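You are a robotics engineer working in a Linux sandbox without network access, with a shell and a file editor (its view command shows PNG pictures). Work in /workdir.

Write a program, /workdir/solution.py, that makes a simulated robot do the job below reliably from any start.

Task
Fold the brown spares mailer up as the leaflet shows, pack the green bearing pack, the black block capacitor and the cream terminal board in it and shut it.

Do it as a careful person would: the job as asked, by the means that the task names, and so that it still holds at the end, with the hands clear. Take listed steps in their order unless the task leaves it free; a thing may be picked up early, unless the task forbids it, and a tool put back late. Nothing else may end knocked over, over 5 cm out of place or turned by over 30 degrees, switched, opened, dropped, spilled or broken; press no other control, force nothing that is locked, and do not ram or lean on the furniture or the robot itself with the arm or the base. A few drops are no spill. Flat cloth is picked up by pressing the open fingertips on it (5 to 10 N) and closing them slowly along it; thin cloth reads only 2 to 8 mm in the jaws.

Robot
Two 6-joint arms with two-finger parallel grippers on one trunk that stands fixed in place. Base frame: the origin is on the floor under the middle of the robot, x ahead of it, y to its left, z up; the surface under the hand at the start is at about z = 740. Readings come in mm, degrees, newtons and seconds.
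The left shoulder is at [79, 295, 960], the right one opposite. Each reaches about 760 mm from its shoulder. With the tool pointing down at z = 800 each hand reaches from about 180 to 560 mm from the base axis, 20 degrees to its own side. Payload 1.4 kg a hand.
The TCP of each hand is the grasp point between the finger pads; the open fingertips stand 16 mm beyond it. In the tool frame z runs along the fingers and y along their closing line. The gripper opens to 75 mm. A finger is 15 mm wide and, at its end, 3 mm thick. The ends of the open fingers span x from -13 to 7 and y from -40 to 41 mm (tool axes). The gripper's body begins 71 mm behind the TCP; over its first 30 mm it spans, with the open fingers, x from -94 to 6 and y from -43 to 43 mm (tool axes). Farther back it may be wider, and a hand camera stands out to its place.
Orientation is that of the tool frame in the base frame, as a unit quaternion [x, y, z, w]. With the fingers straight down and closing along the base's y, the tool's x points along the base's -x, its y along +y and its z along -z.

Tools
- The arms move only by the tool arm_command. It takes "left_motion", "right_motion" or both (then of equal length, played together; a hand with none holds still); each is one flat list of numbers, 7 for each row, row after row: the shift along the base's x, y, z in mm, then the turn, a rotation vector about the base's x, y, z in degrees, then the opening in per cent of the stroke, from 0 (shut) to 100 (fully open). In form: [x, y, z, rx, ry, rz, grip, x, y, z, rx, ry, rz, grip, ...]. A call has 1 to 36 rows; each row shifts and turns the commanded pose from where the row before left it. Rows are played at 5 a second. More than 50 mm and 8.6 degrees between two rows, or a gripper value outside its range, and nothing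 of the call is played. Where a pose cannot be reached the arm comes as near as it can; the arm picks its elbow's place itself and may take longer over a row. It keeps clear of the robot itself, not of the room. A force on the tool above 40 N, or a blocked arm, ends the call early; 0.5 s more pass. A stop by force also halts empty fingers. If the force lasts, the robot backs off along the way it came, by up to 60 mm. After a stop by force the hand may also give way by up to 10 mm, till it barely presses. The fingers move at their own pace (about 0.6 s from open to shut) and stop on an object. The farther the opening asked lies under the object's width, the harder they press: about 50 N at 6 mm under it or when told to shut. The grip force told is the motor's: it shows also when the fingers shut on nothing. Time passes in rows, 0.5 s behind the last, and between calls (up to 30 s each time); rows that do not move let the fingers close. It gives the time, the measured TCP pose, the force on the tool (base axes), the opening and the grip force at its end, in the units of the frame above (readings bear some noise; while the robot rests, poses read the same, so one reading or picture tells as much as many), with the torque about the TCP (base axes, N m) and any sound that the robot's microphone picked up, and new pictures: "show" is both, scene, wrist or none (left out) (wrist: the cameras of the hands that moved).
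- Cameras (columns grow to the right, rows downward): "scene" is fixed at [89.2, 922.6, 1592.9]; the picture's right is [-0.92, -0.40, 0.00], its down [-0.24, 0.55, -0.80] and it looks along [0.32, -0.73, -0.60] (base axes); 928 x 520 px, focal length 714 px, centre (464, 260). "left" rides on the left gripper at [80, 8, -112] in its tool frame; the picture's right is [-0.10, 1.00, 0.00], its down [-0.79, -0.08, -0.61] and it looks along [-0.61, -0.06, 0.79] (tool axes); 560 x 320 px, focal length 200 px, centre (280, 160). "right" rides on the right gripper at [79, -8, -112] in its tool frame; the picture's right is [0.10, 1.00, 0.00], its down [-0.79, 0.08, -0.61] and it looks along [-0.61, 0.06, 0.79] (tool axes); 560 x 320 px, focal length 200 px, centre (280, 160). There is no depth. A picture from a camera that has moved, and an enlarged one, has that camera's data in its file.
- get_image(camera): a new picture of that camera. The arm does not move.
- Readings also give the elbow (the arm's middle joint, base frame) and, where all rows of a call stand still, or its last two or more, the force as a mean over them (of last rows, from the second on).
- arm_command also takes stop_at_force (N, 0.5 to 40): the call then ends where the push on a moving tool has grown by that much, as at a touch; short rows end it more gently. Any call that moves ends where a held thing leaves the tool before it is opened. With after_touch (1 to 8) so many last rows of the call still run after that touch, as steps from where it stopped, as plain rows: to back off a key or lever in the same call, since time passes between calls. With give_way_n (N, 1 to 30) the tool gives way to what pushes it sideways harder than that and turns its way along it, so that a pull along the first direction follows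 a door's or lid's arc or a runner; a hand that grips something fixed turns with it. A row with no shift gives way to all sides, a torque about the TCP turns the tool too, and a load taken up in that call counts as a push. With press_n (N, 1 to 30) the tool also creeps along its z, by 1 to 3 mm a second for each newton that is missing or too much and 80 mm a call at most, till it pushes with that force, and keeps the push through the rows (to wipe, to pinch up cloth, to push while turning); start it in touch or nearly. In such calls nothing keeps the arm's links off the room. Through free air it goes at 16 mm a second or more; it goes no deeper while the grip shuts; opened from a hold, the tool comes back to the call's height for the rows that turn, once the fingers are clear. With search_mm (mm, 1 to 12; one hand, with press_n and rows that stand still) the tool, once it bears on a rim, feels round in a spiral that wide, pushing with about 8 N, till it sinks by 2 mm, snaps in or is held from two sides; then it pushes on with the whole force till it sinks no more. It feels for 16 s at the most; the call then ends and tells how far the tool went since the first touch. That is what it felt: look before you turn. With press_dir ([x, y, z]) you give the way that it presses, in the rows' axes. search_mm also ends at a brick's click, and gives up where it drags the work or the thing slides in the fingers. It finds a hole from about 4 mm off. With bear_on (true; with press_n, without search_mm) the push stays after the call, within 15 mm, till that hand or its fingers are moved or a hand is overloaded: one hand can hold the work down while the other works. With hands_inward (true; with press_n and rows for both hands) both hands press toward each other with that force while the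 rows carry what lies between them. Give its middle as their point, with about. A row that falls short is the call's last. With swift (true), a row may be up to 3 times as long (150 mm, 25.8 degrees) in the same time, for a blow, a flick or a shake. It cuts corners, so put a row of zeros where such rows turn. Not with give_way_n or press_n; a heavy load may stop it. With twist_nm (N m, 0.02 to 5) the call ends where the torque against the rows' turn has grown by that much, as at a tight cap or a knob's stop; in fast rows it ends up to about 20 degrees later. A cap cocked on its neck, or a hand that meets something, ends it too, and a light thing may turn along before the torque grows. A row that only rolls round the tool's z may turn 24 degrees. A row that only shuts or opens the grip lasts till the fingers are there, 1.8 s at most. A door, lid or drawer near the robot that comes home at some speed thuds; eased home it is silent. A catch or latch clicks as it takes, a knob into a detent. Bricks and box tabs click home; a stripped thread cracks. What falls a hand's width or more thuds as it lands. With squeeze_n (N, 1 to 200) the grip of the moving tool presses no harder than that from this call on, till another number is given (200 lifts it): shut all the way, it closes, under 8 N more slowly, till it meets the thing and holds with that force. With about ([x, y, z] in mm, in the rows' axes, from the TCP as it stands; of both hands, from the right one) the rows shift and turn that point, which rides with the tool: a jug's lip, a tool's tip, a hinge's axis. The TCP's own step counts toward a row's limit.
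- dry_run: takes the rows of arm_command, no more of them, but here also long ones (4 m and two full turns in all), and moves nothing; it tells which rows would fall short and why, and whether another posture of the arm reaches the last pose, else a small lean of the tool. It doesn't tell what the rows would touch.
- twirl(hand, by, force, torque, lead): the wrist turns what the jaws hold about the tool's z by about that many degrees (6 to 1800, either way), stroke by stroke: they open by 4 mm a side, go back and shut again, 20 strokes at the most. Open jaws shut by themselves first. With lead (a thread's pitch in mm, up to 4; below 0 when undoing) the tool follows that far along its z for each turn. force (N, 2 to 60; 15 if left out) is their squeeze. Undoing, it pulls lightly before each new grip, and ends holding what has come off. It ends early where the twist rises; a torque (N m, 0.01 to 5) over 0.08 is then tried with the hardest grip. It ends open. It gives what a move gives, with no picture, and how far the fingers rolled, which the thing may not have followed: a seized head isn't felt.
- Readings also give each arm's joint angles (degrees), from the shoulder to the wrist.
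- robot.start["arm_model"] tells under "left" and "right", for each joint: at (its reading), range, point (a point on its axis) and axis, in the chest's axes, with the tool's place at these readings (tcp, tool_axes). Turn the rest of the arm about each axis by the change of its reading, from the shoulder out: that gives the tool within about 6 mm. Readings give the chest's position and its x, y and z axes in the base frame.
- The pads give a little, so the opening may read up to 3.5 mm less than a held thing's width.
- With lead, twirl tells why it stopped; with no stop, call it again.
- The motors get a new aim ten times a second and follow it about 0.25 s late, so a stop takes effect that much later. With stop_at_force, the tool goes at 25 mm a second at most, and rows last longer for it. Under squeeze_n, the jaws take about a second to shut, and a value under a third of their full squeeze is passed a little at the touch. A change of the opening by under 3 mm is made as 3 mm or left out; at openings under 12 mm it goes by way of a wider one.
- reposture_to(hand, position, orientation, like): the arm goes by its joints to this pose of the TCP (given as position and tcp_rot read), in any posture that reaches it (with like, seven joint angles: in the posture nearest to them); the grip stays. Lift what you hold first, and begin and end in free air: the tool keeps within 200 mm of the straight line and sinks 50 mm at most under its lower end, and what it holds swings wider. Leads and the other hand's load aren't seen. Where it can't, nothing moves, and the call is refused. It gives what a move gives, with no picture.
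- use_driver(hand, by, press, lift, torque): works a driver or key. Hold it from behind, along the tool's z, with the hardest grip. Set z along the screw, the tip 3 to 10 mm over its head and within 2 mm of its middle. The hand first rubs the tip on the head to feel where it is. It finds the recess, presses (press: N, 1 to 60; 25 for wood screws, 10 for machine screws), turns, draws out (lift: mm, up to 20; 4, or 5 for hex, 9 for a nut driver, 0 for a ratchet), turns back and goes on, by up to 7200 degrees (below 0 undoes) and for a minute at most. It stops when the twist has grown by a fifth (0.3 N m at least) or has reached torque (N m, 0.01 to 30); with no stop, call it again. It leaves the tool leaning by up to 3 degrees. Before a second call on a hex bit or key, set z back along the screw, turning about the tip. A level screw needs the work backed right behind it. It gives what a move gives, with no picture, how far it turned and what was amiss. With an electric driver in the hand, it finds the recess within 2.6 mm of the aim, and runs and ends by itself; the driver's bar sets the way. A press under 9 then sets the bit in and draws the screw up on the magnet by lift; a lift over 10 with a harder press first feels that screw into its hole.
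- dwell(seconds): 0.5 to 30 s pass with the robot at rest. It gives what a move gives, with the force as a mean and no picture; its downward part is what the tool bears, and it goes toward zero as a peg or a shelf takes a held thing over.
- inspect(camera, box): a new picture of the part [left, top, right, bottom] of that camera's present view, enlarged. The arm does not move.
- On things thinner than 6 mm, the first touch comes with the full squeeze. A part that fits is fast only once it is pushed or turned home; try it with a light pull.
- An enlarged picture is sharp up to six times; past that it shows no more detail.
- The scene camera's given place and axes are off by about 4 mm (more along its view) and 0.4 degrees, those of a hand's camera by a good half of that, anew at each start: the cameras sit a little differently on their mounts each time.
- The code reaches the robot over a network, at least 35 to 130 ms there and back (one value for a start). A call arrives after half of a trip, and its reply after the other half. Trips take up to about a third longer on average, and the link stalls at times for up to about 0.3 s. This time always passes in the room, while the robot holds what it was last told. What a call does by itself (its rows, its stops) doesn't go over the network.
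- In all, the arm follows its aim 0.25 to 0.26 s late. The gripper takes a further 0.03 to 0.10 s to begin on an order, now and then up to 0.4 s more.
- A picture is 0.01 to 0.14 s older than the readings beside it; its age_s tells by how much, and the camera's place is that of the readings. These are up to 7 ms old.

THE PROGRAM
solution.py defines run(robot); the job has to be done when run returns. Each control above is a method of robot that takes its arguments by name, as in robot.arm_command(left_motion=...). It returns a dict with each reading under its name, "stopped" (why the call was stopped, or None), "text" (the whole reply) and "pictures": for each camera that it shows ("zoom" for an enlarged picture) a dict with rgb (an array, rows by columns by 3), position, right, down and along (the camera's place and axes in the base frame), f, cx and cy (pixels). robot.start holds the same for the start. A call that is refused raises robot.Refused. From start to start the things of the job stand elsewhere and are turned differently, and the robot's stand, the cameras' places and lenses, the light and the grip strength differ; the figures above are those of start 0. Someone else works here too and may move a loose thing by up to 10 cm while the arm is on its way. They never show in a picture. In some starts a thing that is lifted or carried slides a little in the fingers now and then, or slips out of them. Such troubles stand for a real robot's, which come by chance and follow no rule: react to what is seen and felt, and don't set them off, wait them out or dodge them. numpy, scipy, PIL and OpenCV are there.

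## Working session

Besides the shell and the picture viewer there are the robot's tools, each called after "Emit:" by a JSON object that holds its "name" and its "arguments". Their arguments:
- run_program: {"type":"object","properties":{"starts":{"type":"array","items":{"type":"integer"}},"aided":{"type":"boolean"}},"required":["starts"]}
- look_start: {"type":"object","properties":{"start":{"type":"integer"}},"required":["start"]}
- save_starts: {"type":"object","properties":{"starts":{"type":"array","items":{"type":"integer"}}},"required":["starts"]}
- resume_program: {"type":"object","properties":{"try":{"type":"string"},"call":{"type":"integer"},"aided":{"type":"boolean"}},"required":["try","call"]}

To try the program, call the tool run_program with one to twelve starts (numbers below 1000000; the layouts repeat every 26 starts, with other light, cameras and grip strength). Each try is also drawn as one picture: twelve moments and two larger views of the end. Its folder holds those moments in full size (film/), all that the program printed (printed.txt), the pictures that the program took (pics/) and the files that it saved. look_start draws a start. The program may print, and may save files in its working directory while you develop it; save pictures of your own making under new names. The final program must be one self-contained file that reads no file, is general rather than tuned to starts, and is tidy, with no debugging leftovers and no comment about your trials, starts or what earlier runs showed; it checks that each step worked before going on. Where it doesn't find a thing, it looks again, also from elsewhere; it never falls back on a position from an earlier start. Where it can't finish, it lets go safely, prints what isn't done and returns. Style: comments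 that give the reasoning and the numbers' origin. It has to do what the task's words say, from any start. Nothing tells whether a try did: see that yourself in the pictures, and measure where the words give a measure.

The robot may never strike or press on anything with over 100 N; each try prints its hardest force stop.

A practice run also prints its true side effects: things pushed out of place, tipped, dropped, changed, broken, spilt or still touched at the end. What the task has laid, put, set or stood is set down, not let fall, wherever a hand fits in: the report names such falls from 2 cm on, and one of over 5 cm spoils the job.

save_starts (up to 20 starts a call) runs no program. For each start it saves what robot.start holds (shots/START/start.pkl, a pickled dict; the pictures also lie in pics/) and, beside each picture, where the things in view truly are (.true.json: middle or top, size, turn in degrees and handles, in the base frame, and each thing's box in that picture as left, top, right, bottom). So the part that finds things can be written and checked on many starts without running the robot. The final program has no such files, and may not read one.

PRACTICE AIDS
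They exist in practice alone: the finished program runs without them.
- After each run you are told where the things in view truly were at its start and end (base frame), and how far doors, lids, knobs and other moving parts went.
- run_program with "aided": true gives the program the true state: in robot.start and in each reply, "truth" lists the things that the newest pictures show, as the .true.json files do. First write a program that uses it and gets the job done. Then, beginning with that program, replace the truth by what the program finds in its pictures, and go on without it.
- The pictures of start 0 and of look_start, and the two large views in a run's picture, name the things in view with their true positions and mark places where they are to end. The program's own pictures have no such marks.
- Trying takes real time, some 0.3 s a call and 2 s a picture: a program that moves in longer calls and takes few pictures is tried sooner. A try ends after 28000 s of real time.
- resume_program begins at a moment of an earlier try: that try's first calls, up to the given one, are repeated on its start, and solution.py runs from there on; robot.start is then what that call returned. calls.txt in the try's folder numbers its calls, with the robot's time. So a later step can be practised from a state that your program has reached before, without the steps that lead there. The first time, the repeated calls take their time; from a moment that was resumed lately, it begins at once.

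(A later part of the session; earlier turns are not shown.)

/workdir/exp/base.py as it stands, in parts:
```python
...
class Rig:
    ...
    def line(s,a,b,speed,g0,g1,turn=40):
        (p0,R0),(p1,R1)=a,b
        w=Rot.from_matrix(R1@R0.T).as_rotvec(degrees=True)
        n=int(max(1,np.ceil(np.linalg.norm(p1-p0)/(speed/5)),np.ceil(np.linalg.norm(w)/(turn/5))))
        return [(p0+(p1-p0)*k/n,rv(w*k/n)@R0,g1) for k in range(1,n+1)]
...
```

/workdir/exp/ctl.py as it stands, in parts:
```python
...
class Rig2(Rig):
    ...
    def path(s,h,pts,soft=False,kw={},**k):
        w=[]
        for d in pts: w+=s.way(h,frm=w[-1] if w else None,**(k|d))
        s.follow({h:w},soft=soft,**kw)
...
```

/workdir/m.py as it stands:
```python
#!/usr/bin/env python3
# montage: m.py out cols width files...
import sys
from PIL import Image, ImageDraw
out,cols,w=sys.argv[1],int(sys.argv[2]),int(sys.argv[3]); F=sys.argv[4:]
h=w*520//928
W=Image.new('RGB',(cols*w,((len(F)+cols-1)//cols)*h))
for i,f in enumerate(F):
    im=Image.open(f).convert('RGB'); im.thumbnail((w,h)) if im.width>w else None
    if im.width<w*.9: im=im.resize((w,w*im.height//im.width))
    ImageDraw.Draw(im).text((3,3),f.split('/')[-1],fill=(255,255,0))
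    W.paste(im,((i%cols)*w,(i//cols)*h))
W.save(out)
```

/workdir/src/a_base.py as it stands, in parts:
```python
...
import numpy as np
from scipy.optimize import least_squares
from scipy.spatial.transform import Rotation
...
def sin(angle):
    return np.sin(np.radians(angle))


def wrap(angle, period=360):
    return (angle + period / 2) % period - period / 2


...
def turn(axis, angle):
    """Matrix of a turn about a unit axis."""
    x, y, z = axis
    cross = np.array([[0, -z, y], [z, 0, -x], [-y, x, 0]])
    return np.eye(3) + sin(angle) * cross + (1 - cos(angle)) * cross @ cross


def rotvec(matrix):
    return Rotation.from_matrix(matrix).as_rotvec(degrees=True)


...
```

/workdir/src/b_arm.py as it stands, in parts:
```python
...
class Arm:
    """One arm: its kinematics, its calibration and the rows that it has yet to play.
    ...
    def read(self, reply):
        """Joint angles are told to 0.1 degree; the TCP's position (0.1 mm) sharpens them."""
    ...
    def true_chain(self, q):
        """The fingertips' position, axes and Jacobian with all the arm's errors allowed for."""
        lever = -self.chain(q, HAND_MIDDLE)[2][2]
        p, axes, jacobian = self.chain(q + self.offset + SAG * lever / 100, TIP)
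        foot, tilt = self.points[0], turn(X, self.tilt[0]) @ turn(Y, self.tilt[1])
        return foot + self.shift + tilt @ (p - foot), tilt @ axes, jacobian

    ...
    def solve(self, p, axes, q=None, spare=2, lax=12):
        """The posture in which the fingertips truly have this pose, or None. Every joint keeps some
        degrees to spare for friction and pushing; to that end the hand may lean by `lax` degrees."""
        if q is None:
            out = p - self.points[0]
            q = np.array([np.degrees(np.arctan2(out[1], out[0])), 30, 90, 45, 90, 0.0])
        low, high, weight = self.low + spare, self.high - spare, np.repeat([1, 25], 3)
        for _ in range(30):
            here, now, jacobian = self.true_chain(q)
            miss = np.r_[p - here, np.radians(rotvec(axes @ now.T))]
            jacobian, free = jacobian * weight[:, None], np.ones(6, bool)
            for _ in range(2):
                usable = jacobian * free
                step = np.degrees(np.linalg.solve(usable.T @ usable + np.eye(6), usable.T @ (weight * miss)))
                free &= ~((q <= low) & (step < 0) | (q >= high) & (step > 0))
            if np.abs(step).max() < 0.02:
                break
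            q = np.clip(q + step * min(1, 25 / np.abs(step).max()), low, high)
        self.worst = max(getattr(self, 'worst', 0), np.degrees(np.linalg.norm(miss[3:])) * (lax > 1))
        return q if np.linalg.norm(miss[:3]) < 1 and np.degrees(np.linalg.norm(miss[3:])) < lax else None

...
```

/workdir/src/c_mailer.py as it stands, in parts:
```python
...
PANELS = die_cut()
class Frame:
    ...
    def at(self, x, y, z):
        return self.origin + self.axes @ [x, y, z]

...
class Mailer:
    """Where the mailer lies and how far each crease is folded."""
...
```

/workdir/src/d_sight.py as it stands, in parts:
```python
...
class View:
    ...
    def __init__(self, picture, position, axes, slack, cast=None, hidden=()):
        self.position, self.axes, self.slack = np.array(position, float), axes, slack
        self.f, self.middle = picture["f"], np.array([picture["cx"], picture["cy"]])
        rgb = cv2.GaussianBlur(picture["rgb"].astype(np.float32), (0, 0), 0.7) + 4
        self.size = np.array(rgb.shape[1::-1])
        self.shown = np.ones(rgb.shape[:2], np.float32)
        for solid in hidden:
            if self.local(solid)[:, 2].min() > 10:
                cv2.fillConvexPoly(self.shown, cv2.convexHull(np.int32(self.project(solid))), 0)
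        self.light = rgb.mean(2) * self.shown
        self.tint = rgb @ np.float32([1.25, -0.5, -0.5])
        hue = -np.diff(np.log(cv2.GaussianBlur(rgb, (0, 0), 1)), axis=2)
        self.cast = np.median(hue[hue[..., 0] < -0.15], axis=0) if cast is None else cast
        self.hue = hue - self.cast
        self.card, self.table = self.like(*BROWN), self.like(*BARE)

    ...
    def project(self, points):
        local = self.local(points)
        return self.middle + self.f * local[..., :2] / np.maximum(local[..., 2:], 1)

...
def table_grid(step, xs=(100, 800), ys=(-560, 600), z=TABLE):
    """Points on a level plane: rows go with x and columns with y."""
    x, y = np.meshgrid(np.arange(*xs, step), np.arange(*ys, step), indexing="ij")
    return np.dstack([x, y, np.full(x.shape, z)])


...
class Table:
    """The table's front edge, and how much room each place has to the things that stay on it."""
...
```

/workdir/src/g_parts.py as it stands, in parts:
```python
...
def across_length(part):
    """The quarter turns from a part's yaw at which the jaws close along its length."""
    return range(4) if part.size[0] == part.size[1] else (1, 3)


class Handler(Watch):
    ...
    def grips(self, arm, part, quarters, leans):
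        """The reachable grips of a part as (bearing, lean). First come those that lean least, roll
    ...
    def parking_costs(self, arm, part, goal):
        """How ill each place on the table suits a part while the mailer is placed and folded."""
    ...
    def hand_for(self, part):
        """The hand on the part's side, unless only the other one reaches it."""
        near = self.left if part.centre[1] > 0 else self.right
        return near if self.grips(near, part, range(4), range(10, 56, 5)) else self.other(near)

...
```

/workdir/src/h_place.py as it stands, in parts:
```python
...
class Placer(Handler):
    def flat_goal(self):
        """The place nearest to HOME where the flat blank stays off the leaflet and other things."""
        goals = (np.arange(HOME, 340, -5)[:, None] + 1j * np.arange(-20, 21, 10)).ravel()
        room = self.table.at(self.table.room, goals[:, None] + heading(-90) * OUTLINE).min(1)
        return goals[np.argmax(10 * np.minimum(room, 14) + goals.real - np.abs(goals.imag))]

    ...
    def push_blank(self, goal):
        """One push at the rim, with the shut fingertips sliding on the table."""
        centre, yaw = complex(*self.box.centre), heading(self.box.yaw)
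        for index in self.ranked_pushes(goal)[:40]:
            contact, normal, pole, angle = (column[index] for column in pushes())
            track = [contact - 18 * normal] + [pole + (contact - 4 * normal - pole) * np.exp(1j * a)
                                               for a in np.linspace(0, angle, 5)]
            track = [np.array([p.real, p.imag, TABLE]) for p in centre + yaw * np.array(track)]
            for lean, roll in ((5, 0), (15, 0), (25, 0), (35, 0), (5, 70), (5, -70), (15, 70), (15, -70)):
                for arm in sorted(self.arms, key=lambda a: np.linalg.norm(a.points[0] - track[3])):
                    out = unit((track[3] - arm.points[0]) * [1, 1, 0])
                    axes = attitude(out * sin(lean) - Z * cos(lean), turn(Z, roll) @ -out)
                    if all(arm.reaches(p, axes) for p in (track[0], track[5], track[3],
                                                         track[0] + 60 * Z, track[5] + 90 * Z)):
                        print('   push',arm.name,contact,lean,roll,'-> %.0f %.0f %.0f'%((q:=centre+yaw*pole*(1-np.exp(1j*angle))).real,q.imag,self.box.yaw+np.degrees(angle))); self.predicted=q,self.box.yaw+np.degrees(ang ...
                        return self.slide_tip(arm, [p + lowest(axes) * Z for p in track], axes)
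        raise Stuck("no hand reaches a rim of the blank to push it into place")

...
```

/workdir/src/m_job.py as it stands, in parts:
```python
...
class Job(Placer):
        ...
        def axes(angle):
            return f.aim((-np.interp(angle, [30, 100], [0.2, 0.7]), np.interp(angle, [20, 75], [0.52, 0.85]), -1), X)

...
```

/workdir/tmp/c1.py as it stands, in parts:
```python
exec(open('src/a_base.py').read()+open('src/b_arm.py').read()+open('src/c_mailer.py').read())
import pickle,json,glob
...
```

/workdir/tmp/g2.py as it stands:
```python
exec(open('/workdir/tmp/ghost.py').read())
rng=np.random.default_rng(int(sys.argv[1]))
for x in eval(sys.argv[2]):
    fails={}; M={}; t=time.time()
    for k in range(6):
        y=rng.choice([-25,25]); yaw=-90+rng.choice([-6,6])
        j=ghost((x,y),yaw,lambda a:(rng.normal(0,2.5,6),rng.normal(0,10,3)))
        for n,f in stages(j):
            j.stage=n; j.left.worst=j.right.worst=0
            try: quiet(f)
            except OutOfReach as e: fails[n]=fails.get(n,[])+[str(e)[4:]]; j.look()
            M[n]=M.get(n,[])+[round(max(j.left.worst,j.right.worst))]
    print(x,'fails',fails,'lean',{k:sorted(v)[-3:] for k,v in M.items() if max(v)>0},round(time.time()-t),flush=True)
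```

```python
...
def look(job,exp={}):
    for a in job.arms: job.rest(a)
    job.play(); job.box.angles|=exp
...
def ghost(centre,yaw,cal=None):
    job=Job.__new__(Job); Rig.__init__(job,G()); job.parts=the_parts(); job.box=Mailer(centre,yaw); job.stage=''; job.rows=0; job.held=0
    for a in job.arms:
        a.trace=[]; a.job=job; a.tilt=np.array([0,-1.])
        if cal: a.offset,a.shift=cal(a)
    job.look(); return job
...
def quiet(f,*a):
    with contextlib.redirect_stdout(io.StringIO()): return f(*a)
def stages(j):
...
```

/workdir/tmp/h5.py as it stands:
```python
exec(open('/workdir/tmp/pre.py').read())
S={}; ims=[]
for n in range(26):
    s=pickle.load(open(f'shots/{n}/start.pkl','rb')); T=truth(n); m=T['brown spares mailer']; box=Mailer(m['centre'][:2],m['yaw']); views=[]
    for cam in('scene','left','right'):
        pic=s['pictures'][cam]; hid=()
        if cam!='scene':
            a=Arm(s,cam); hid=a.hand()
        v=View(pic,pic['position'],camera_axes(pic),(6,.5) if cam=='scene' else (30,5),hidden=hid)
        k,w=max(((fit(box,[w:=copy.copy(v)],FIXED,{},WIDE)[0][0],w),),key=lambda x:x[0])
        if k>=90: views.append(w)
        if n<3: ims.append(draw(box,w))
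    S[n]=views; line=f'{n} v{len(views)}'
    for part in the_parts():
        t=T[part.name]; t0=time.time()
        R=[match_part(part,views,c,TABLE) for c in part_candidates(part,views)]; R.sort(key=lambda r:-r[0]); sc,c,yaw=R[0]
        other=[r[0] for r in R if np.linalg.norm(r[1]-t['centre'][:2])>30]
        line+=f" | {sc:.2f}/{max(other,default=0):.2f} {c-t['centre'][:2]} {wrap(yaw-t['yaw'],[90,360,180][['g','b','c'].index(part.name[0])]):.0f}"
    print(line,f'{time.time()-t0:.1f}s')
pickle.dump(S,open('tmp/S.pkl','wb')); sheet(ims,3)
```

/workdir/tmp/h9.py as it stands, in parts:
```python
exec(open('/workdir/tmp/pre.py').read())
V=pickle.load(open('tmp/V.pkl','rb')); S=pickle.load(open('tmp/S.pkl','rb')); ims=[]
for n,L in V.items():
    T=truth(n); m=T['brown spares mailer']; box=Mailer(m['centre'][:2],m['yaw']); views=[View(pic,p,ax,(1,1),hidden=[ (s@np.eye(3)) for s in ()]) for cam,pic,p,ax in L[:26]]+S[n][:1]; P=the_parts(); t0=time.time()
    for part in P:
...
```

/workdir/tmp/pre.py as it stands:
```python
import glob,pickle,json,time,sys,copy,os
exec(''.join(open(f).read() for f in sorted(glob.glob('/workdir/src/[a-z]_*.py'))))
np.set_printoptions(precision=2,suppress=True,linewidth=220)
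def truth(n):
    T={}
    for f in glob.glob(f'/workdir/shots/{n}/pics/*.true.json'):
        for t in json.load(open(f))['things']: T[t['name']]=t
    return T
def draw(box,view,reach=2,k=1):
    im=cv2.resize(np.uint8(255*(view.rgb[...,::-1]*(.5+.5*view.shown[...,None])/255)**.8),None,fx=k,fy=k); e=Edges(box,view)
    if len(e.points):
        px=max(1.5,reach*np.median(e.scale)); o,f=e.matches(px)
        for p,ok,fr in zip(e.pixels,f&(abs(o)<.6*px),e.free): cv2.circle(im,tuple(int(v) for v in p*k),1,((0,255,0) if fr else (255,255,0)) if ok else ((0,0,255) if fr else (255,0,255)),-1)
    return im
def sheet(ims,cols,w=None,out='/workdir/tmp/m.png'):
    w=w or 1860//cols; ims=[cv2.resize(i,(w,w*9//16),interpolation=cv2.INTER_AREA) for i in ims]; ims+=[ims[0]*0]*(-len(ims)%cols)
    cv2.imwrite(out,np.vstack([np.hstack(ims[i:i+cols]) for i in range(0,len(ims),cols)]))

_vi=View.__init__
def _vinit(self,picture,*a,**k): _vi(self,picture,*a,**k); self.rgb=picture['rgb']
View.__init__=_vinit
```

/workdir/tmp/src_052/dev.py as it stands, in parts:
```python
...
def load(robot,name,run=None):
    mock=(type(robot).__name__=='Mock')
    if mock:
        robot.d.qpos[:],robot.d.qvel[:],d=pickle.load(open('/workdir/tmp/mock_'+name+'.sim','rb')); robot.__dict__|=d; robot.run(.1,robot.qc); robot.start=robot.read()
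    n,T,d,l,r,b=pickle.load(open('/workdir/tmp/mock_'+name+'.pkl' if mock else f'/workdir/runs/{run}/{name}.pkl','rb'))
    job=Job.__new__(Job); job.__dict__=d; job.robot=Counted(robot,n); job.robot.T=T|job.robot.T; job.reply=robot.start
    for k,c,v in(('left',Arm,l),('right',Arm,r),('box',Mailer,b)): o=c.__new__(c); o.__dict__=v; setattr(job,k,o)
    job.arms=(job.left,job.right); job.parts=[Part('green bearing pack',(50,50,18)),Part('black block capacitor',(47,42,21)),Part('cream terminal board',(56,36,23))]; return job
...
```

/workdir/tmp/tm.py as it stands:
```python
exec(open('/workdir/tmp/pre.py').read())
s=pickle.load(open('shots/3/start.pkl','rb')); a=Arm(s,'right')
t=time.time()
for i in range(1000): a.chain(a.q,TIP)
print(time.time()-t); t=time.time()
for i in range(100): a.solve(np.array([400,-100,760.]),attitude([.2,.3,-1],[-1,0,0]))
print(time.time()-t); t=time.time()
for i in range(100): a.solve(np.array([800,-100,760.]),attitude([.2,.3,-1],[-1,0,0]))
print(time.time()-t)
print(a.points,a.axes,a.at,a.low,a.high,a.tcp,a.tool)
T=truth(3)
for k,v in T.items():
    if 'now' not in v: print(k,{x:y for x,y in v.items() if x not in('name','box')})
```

```bash
cd /workdir; cat > tmp/g3.py <<'E'
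exec(open('/workdir/tmp/ghost.py').read())
rng=np.random.default_rng(1); _s=Arm.solve
def solve(a,p,axes,q=None,spare=2,lax=12):
    r=_s(a,p,axes,q,spare,lax)
    if r is None and lax>1: a.last=(p,axes,q)
    return r
Arm.solve=solve; seen=set()
for x in (420,420,420,420,435,435,450,450):
    j=ghost((x,rng.choice([-25,25])),-90+rng.choice([-6,6]),lambda a:(rng.normal(0,2.5,6),rng.normal(0,10,3)))
    for n,f in stages(j):
        if n not in('back','s1','prisew','lid','front'): continue
        if n=='lid': j.box.angles|={'lid':-12,'tuck':53}
        try: quiet(f)
        except OutOfReach as e:
            a=j.left if 'left' in str(e) else j.right; p,axes,q=a.last
            def res(v): h,now,_=a.true_chain(v); return np.r_[p-h,25*np.radians(rotvec(axes@now.T))]
            r=least_squares(res,np.clip(a.wanted,a.low+2.1,a.high-2.1),bounds=(a.low+2,a.high-2),max_nfev=300)
            print(x,n,p,'from',None if q is None else q.round(),'best',r.x.round(),np.linalg.norm(r.fun[:3]).round(1),np.degrees(np.linalg.norm(r.fun[3:])/25).round(1)); j.look()
E
OMP_NUM_THREADS=1 timeout 550 python3 tmp/g3.py
```

```text
420 back [517.67 -81.1  804.83] from [ 7. 91. 15. 72. 24.  1.] best [ 7. 90. 15. 81. 23. -6.] 0.1 2.2
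420 s1 [ 531.73 -179.17  800.  ] from [ -5.  81.  33.  85.  26. -21.] best [ -4.  86.  22.  85.  26. -16.] 0.1 2.2
435 back [ 538.73 -106.6   828.72] from [ 5. 89. 18. 63. 19.  5.] best [ 5. 90. 12. 76. 19. -2.] 0.1 2.3
435 s1 [ 527.83 -181.15  805.  ] from [ -3.  82.  32.  81.  23. -21.] best [ -3.  91.  15.  85.  23. -17.] 0.1 1.8
450 prisew [614.09 -78.44 762.33] from [ 25.  86.  24.  49. 132.  21.] best [ 26.  91.  16.  52. 136.  18.] 0.1 2.2
450 back [ 591.49 -102.64  801.95] from [ 3. 86. 24. 43. 29. 21.] best [ 2. 90. 14. 54. 24. 18.] 0.1 2.0
450 s1 [ 542.83 -181.15  805.  ] from [ -6.  84.  22.  85.  24. -16.] best [ -6.  89.  14.  82.  24. -10.] 0.2 6.7
```

```bash
cd /workdir; python3 - <<'E'
s=open('src/b_arm.py').read()
s=s.replace('''        low, high, weight = self.low + spare, self.high - spare, np.repeat([1, 25], 3)
''','''        low, high, weight = self.low + spare, self.high - spare, np.repeat([1, 25], 3)
        low[2] = 26 + spare     # the elbow is straight at 14 degrees, and can't be steered near there
''')
open('src/b_arm.py','w').write(s)
E
(OMP_NUM_THREADS=1 timeout 550 python3 tmp/g2.py 1 "(390,420,450)" > tmp/o1 &  OMP_NUM_THREADS=1 timeout 550 python3 tmp/g2.py 2 "(405,435,470)" > tmp/o2; wait); cat tmp/o1 tmp/o2
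```

```text
390 fails {} lean {'back': [0, 0, 1]} 56
420 fails {} lean {'prisew': [0, 0, 1], 'back': [3, 3, 5], 's1': [1, 1, 5], 'wingL': [0, 0, 2]} 48
450 fails {} lean {'prisew': [3, 4, 4], 'wingL': [0, 0, 3], 'lid': [1, 2, 2]} 39
405 fails {'back': ["right hand can't reach [ 498. -168.  791.]"], 's1': ["right hand can't reach [ 517. -179.  800.]"]} lean {'back': [0, 1, 8], 's1': [0, 0, 5]} 51
435 fails {'s1': ["right hand can't reach [ 547. -179.  800.]"]} lean {'prisew': [1, 1, 6], 'back': [0, 3, 6], 's1': [0, 2, 11], 'wingL': [0, 1, 1], 'lid': [0, 2, 4]} 49
470 fails {'s1': ["right hand can't reach [ 582. -179.  800.]"]} lean {'prisew': [5, 6, 9], 'back': [0, 9, 10], 's1': [0, 9, 25], 'wingR': [0, 2, 2], 'wingL': [3, 4, 5], 'lid': [4, 4, 6]} 39
```

```bash
cd /workdir; cat > tmp/g3.py <<'E'
exec(open('/workdir/tmp/ghost.py').read())
rng=np.random.default_rng(2); _s=Arm.solve
def solve(a,p,axes,q=None,spare=2,lax=12):
    r=_s(a,p,axes,q,spare,lax)
    if r is None and lax>1: a.last=(p,axes,q)
    return r
Arm.solve=solve; seen=set()
for x in [405]*6+[435]*6:
    y=rng.choice([-25,25]); yaw=-90+rng.choice([-6,6]); j=ghost((x,y),yaw,lambda a:(rng.normal(0,2.5,6),rng.normal(0,10,3)))
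    for n,f in stages(j):
        if n not in('back','s1'): continue
        try: quiet(f)
        except OutOfReach as e:
            a=j.left if 'left' in str(e) else j.right; p,axes,q=a.last
            def res(v): h,now,_=a.true_chain(v); return np.r_[p-h,25*np.radians(rotvec(axes@now.T))]
            lo=a.low+2; lo[2]=28
            r=least_squares(res,np.clip(a.wanted,lo+.1,a.high-2.1),bounds=(lo,a.high-2),max_nfev=300)
            print(x,y,yaw,a.offset,a.shift,n,p,'from',None if q is None else q.round(),'best',r.x.round(),np.linalg.norm(r.fun[:3]).round(1),np.degrees(np.linalg.norm(r.fun[3:])/25).round(1)); j.look()
E
OMP_NUM_THREADS=1 timeout 550 python3 tmp/g3.py
```

```text
405 -25 -84 [-4.68  2.82  2.59 -3.55  0.38  3.04] [ 0.88 10.   23.75] back [ 497.66 -167.63  791.34] from [  2.  83.  35.  81.  23. -24.] best [ -0.  83.  32.  85.  24. -27.] 0.0 1.2
405 -25 -84 [-4.68  2.82  2.59 -3.55  0.38  3.04] [ 0.88 10.   23.75] s1 [ 516.73 -179.17  800.  ] from [ -2.  78.  39.  82.  25. -26.] best [ -1.  83.  28.  84.  25. -23.] 0.0 1.4
435 -25 -84 [ 2.   -1.67 -1.37 -1.33 -3.37 -1.48] [-0.92  6.91 13.2 ] s1 [ 527.83 -181.15  805.  ] from [ -8.  85.  34.  85.  29. -20.] best [ -8.  88.  28.  82.  29. -15.] 0.1 3.0
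```

```bash
cd /workdir; python3 - <<'E'
s=open('src/b_arm.py').read()
a=s.index('        for _ in range(30):\n            here, now'); b=s.index("        self.worst")
s=s[:a]+'''        for count in range(30):
            here, now, jacobian = self.true_chain(q)
            miss = np.r_[p - here, np.radians(rotvec(axes @ now.T))]
            system = np.vstack([jacobian * weight[:, None], (1 + count / 2) * np.eye(6)]) * np.pi / 180
            bounds = np.clip([low - q, high - q], [[-25], [-24]], [[24], [25]])
            step = lsq_linear(system, np.r_[weight * miss, np.zeros(6)], bounds, "bvls").x
            if np.abs(step).max() < 0.02:
                break
            q = q + step
'''+s[b:]
open('src/b_arm.py','w').write(s)
s=open('src/a_base.py').read()
s=s.replace("import least_squares","import least_squares, lsq_linear")
open('src/a_base.py','w').write(s)
E
(OMP_NUM_THREADS=1 timeout 550 python3 tmp/g2.py 1 "(390,420,450)" > tmp/o1 &  OMP_NUM_THREADS=1 timeout 550 python3 tmp/g2.py 2 "(405,435,470)" > tmp/o2; wait); cat tmp/o1 tmp/o2;  OMP_NUM_THREADS=1 python3 tmp/tm.py | head -3
```

```text
390 fails {} lean {'back': [0, 0, 1]} 38
420 fails {} lean {'prisew': [0, 0, 1], 'back': [3, 3, 5], 's1': [1, 1, 5], 'wingL': [0, 0, 2]} 44
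450 fails {} lean {'prisew': [3, 4, 4], 'wingL': [0, 0, 1], 'lid': [1, 2, 2]} 48
405 fails {} lean {'back': [0, 1, 2], 's1': [0, 0, 1]} 40
435 fails {} lean {'prisew': [1, 1, 6], 'back': [0, 3, 6], 's1': [0, 2, 6], 'wingL': [0, 1, 1], 'lid': [0, 2, 4]} 46
470 fails {} lean {'prisew': [5, 6, 9], 'back': [0, 9, 10], 's1': [0, 9, 9], 'wingR': [0, 2, 2], 'wingL': [3, 4, 5], 'lid': [4, 4, 6]} 48
0.4581773281097412
0.7418644428253174
7.276808500289917
```

```bash
cd /workdir; cat > tmp/g4.py <<'E'
exec(open('/workdir/tmp/ghost.py').read())
S=pickle.load(open('tmp/S.pkl','rb')); ims=[]; rng=np.random.default_rng(0)
Job.close_up=lambda j,a,p:True
_pick=Job.pick
def pick(j,arm,part,q,l):
    j.held=0; _play=j.play
    def play2(**k):
        _play()
        if arm.gap==0: arm.opening=part.size[0]-1 if part.size[0]<55 else 38 if False else j.w
    g=j.grips(arm,part,q,l)
    if not g: return None
    j.w=part.size[int(abs(sin(g[0][0]-part.yaw))<.7)]-1; j.play=play2
    r=_pick(j,arm,part,q,l); del j.play; j.held=j.w; j.log.append(f'{part.name[0]}{r[1]}'); return r
Job.pick=pick
def look_flat(j):
    j.look()
    if hasattr(j,'predicted'):
        c,y=j.predicted; d=abs(c-complex(*j.box.centre)); dy=wrap(y-j.box.yaw); j.box=Mailer(np.array([c.real,c.imag])+rng.normal(0,1+.08*d,2),wrap(y+rng.normal(0,.5+.1*abs(dy)))); j.path.append(j.box)
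Job.look_flat=look_flat
for n in eval(sys.argv[1]):
    T=truth(n); m=T['brown spares mailer']; j=ghost(m['centre'][:2],m['yaw']); j.log=[]; j.path=[j.box]; t=time.time()
    for p in j.parts: p.centre,p.yaw=np.array(T[p.name]['centre'][:2]),T[p.name]['yaw']
    j.table=Table(S[n]*2,j.box,j.parts); was=[p.centre for p in j.parts]; goal=j.flat_goal(); err=''
    try: quiet(j.park,goal); quiet(j.place_blank,goal)
    except Stuck as e: err=str(e)
    costs=[round(j.table.at(j.parking_costs(j.hand_for(p),p,goal),complex(*p.centre))) for p in j.parts]
    pk=[bool(j.grips(j.hand_for(p),p,across_length(p),[20])) for p in j.parts]
    print(n,'edge',j.table.edge,'goal',goal,j.log,[tuple(int(v) for v in p.centre) for p in j.parts],costs,''.join('ny'[k] for k in pk),'pushes',len(j.path)-1,err,f'{time.time()-t:.0f}s',flush=True)
    im=cv2.resize(np.dstack([np.uint8((j.table.room>0)*70)]*3)[::-1,::-1],None,fx=2,fy=2,interpolation=0); P=lambda x,y:(int((600-y)*.4),int((800-x)*.4))
    cv2.line(im,P(j.table.edge,-600),P(j.table.edge,600),(255,255,255))
    for i,b in enumerate(j.path):
        for *_,o in PANELS.values(): cv2.polylines(im,[np.int32([P(*(turn(Z,b.yaw)@c)[:2]+b.centre) for c in o])],True,(0,140,255) if i==0 else (0,255,255) if i==len(j.path)-1 else (100,110,120))
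    for p,w,c in zip(j.parts,was,((0,255,0),(255,0,255),(255,255,255))): cv2.circle(im,P(*w),12,c,1); cv2.circle(im,P(*p.centre),12,c,-1)
    cv2.putText(im,str(n),(5,25),0,.8,(0,0,255),2); cv2.imwrite(f'tmp/pk{n}.png',im)
E
(OMP_NUM_THREADS=1 timeout 570 python3 tmp/g4.py "range(0,26,2)" > tmp/o1 2>&1 &  OMP_NUM_THREADS=1 timeout 570 python3 tmp/g4.py "range(1,26,2)" > tmp/o2 2>&1; wait); cat tmp/o1 tmp/o2 | sort -n; ./m.py tmp/m.png 5 372 $(for i in $(seq 0 25); do echo tmp/pk$i.png; done)
```

```text
0 edge 245.0 goal (382+0j) [] [(532, 241), (444, 214), (334, -248)] [307, 500, 328] yyy pushes 0 the black block capacitor could not be picked up 10s
1 edge 245.0 goal (412+0j) [] [(389, 268), (547, 202), (363, -365)] [256, 452, 0] yyy pushes 0 the black block capacitor could not be picked up 8s
2 edge 245.0 goal (412+0j) ['g10', 'c10'] [(425, 355), (525, 331), (410, -355)] [0, 0, 0] yyy pushes 3  9s
3 edge 195.0 goal (362+0j) ['g10'] [(485, 330), (423, 243), (347, -373)] [0, 364, 0] yyy pushes 0 the black block capacitor could not be picked up 7s
4 edge 295.0 goal (412+0j) ['c20'] [(382, 499), (509, 398), (380, -355)] [0, 57, 0] yyy pushes 0 the black block capacitor could not be picked up 9s
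5 edge 295.0 goal (412+0j) ['c10'] [(565, 330), (476, 472), (505, -330)] [6, 0, 0] yyy pushes 1  5s
6 edge 295.0 goal (412+0j) ['c10', 'b10'] [(461, 350), (555, 330), (535, -330)] [0, 0, 0] yyy pushes 5  8s
7 edge 245.0 goal (407+0j) ['c10'] [(331, 467), (511, 346), (335, -355)] [0, 0, 0] yyy pushes 2  5s
8 edge 345.0 goal (412+0j) [] [(524, 402), (607, 270), (482, -217)] [31, 598, 414] yny pushes 0 the black block capacitor could not be picked up 7s
9 edge 195.0 goal (347+0j) ['c10'] [(332, 437), (499, 367), (285, -355)] [0, 0, 0] yyn pushes 5  7s
10 edge 295.0 goal (412+0j) ['c10', 'b10'] [(406, 392), (485, 425), (485, -330)] [0, 0, 0] yyy pushes 3  8s
11 edge 265.0 goal (412+0j) [] [(474, 382), (624, 225), (526, -251)] [139, 630, 261] yny pushes 0 the black block capacitor could not be picked up 9s
12 edge 345.0 goal (412+0j) ['g10'] [(555, 330), (654, 366), (433, -316)] [0, 141, 120] yny pushes 0 the black block capacitor could not be picked up 11s
13 edge 245.0 goal (402+0j) ['g10', 'c10'] [(490, 330), (391, 344), (485, -330)] [0, 30, 0] yyy pushes 2  8s
14 edge 295.0 goal (412+0j) [] [(546, 211), (446, 210), (537, -393)] [413, 505, 0] yyy pushes 0 the black block capacitor could not be picked up 5s
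15 edge 295.0 goal (412+0j) ['g10'] [(360, 410), (506, 294), (355, -271)] [0, 442, 255] yyy pushes 0 the black block capacitor could not be picked up 7s
16 edge 245.0 goal (387+0j) ['g10', 'c10', 'b15'] [(515, 350), (545, 430), (490, -330)] [0, 2, 0] yyy pushes 1  10s
17 edge 295.0 goal (412+0j) ['g10', 'c10'] [(535, 330), (455, 365), (405, -355)] [0, 0, 0] yyy pushes 2  7s
18 edge 340.0 goal (412+0j) [] [(523, 262), (696, 104), (407, -386)] [222, 869, 0] yny pushes 0 the black block capacitor could not be picked up 15s
19 edge 195.0 goal (342+0j) ['b10', 'g10'] [(300, 330), (510, 330), (317, -369)] [75, 0, 0] yyy pushes 2  6s
20 edge 190.0 goal (357+0j) [] [(375, 310), (259, 279), (345, -245)] [158, 393, 358] yny pushes 0 the black block capacitor could not be picked up 4s
21 edge 245.0 goal (412+0j) ['c10'] [(324, 344), (467, 368), (500, -330)] [30, 0, 0] yyy pushes 1  5s
22 edge 245.0 goal (387+20j) ['c10', 'g10', 'b10'] [(385, 430), (285, 405), (505, -310)] [0, 0, 0] yyy pushes 1  8s
23 edge 195.0 goal (377+0j) ['c10', 'b10', 'g10'] [(285, 355), (490, 330), (520, -330)] [0, 0, 0] yyy pushes 5  9s
24 edge 290.0 goal (412+0j) [] [(474, 231), (620, 203), (536, -452)] [367, 378, 0] yny pushes 0 the black block capacitor could not be picked up 8s
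25 edge 295.0 goal (412+0j) ['b10', 'g10'] [(425, 355), (340, 370), (439, -350)] [0, 0, 15] yyy pushes 3  9s
```

View /workdir/tmp/m.png

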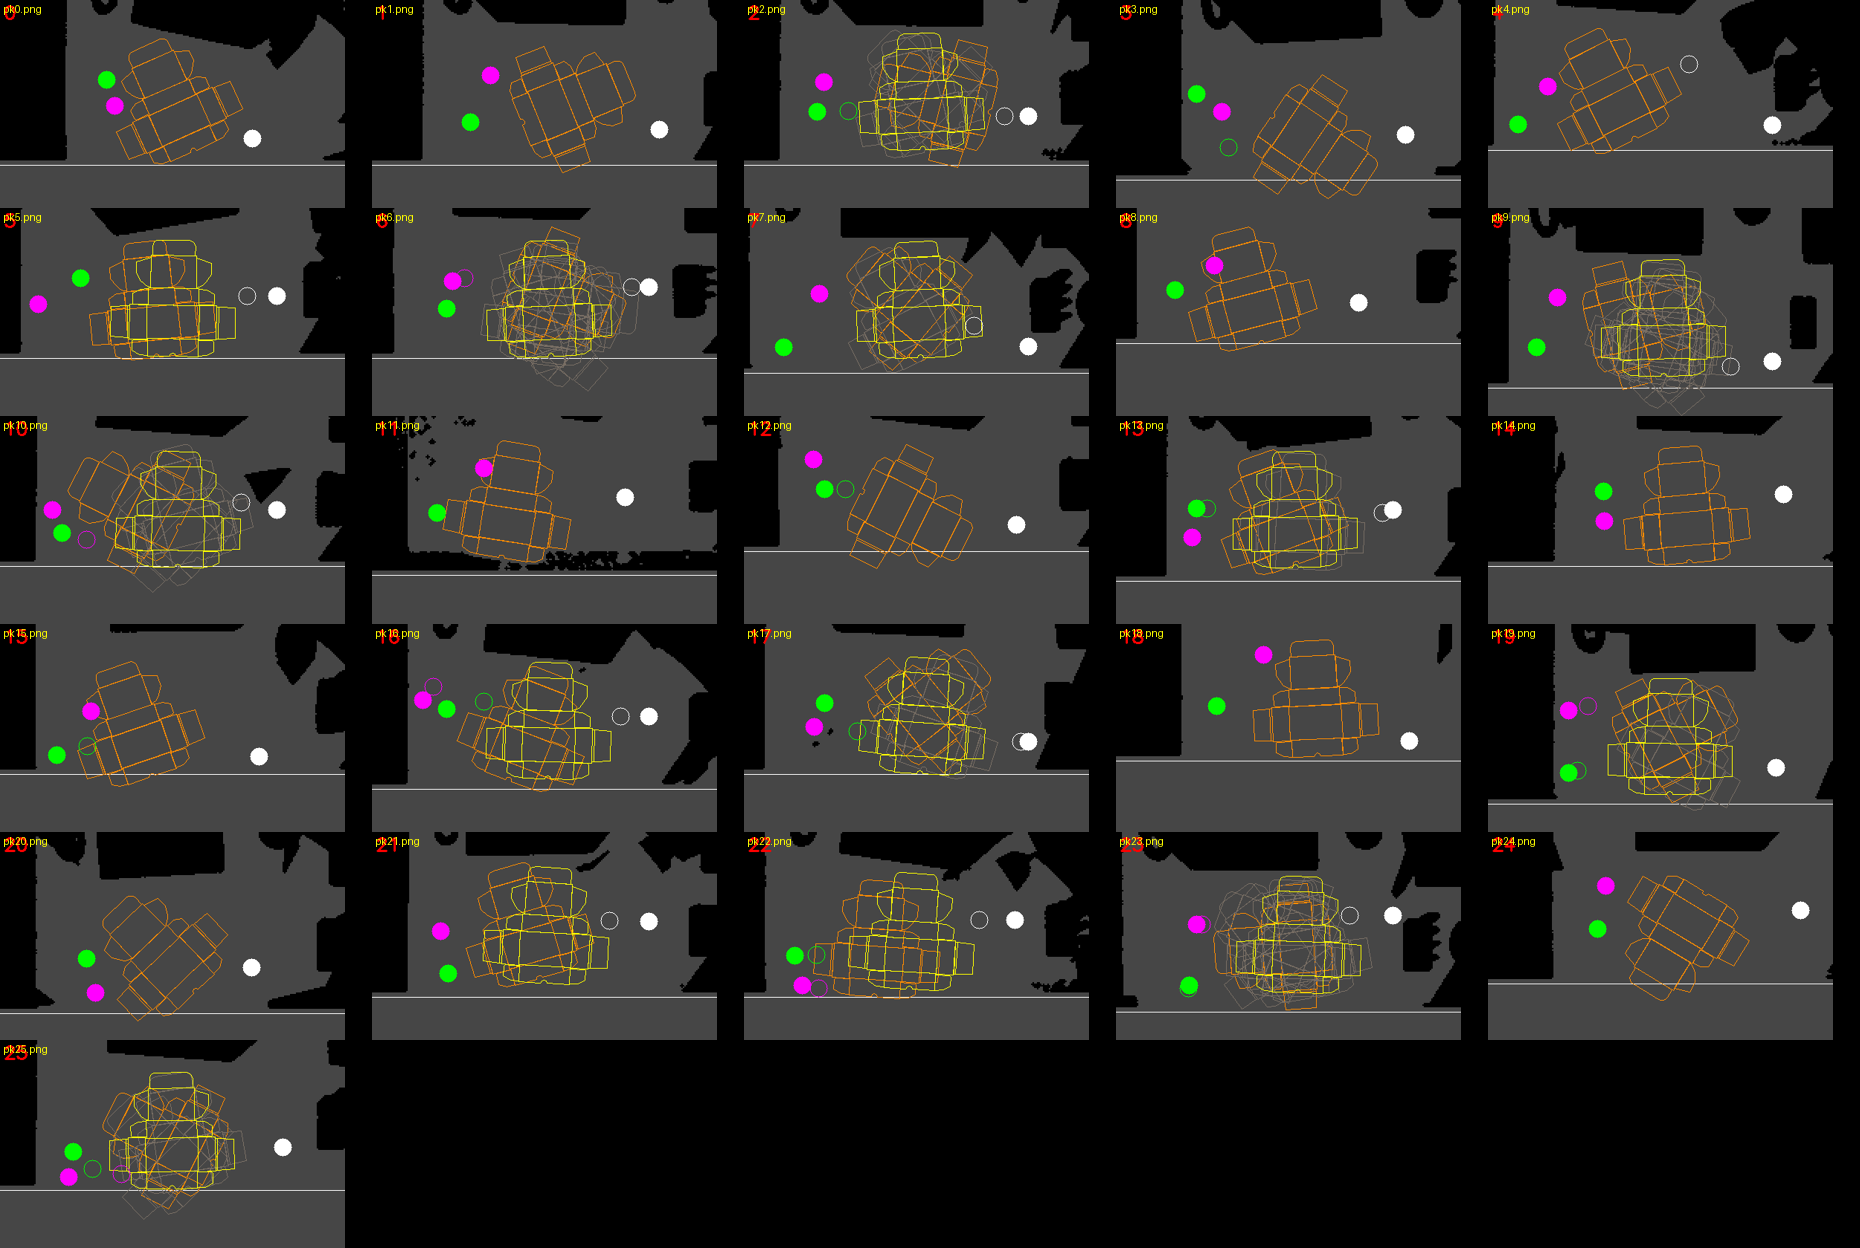

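```bash
cd /workdir; python3 - <<'E'
s=open('src/d_sight.py').read()
s=s.replace('''        self.cast = np.median(hue[hue[..., 0] < -0.15], axis=0) if cast is None else cast
        self.hue = hue - self.cast
''','''        if cast is None:        # the greenest of what lies before the robot is the table
            pixels = self.project(table_grid(10, (350, 620), (-370, 370)))
            hues = self.read(hue, pixels)[self.read(self.shown, pixels) > 0.9]
            cast = np.median(hues[hues[:, 0] < np.percentile(hues[:, 0], 10) + 0.12], axis=0)
        self.cast, self.hue = cast, hue - cast
''')
open('src/d_sight.py','w').write(s)
s=open('tmp/g4.py').read()
s=s.replace("arm.opening=part.size[0]-1 if part.size[0]<55 else 38 if False else j.w","arm.opening=j.w")
open('tmp/g4.py','w').write(s)
E
OMP_NUM_THREADS=1 timeout 570 python3 tmp/h5.py | awk '{print $1,$2,$4,$9,$10,$11,$12}' | tr '\n' ';' | cut -c1-1500; echo;
(OMP_NUM_THREADS=1 timeout 370 python3 tmp/g4.py "(0,1,3,4,8,11)" > tmp/o1 2>&1 &  OMP_NUM_THREADS=1 timeout 370 python3 tmp/g4.py "(12,14,15,18,20,24)" > tmp/o2 2>&1; wait); cat tmp/o1 tmp/o2 | sort -n; ./m.py tmp/m.png 4 460 $(for i in 0 1 3 4 8 11 12 14 15 18 20 24; do echo tmp/pk$i.png; done)
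```

```text
0 v3 1.68/0.00 | 1.63/1.35 [-1. 0.];1 v3 1.78/0.00 1.19/0.65 [ 1. -9.];2 v3 1.79/0.00 1.23/1.09 [ 0. 10.];3 v2 1.77/0.00 1.58/1.18 [3. 9.] 169;4 v3 1.48/0.00 1.39/1.15 [0. 0.] 1;5 v3 1.60/0.00 1.25/0.89 [2. 2.] -2;6 v3 1.67/0.00 | 1.69/0.86 [-1. -2.];7 v3 1.81/0.00 1.70/1.07 [ 0. -1.];8 v3 1.68/0.00 1.42/1.19 [1. 1.] -1;9 v3 1.71/0.46 1.57/0.93 [ 3. -1.];10 v3 1.64/0.33 | 1.56/1.13 [ 1.;11 v3 1.59/0.00 1.15/1.03 [ 0. -4.];12 v3 1.55/0.00 | 1.25/0.98 [-1. -2.];13 v3 1.51/0.66 1.44/0.73 [4. 1.] 3;14 v3 1.74/0.00 | 1.48/1.16 [ 1.;15 v3 1.57/0.42 1.34/1.09 [0. 2.] 1;16 v3 1.47/0.00 1.62/1.16 [-1. -1.] -1;17 v3 1.64/0.00 | 0.98/0.98 [ -56.;18 v3 1.70/0.00 1.63/1.11 [1. 5.] -4;19 v3 1.41/0.00 | 1.34/1.06 [ 0.;20 v3 1.80/0.00 1.49/0.98 [2. 0.] -4;21 v3 1.55/0.00 | 1.49/1.22 [ 1.;22 v3 1.62/0.00 1.60/1.02 [-2. -2.] 1;23 v3 1.64/0.00 1.24/0.99 [ 3. -1.];24 v3 1.73/0.00 1.67/1.09 [-2. 0.] 0;25 v3 1.75/0.00 1.66/1.00 [ 2. -1.];

0 edge 245.0 goal (382+0j) ['b10', 'c10', 'g10'] [(420, 325), (525, 330), (335, -355)] [90, 0, 0] yyy pushes 2  14s
1 edge 245.0 goal (412+0j) ['b10', 'g10'] [(390, 355), (545, 330), (363, -365)] [0, 0, 0] yyy pushes 4  13s
3 edge 195.0 goal (362+0j) ['g10', 'b10'] [(520, 330), (350, 335), (347, -373)] [0, 84, 0] yyy pushes 5  11s
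4 edge 290.0 goal (412+0j) ['c20', 'b10'] [(382, 499), (525, 455), (380, -355)] [0, 0, 0] yyy pushes 2  11s
8 edge 345.0 goal (412+0j) ['b15', 'c10'] [(524, 402), (445, 435), (485, -330)] [0, 0, 0] yyy pushes 4  11s
11 edge 280.0 goal (412+0j) ['b25', 'c10', 'g10'] [(460, 420), (545, 430), (525, -330)] [0, 2, 0] yyy pushes 24 the blank could not be pushed into place 26s
12 edge 345.0 goal (412+0j) ['g10', 'b30', 'c10'] [(555, 330), (545, 415), (435, -355)] [0, 0, 0] yyy pushes 5  20s
14 edge 295.0 goal (412+0j) ['b10', 'g10'] [(385, 325), (525, 325), (537, -393)] [90, 23, 0] yyy pushes 1  10s
15 edge 295.0 goal (412+0j) ['g10', 'b10', 'c10'] [(360, 410), (545, 400), (355, -355)] [0, 0, 0] yyy pushes 2  12s
18 edge 340.0 goal (412+0j) ['b50', 'g10'] [(490, 330), (575, 330), (407, -386)] [0, 16, 0] yyy pushes 2  10s
20 edge 195.0 goal (357+0j) ['b10', 'c10', 'g10'] [(375, 355), (285, 355), (345, -355)] [0, 0, 0] yny pushes 2  11s
24 edge 290.0 goal (412+0j) ['b20', 'g10'] [(470, 330), (555, 330), (536, -452)] [30, 0, 0] yyy pushes 6  14s
```

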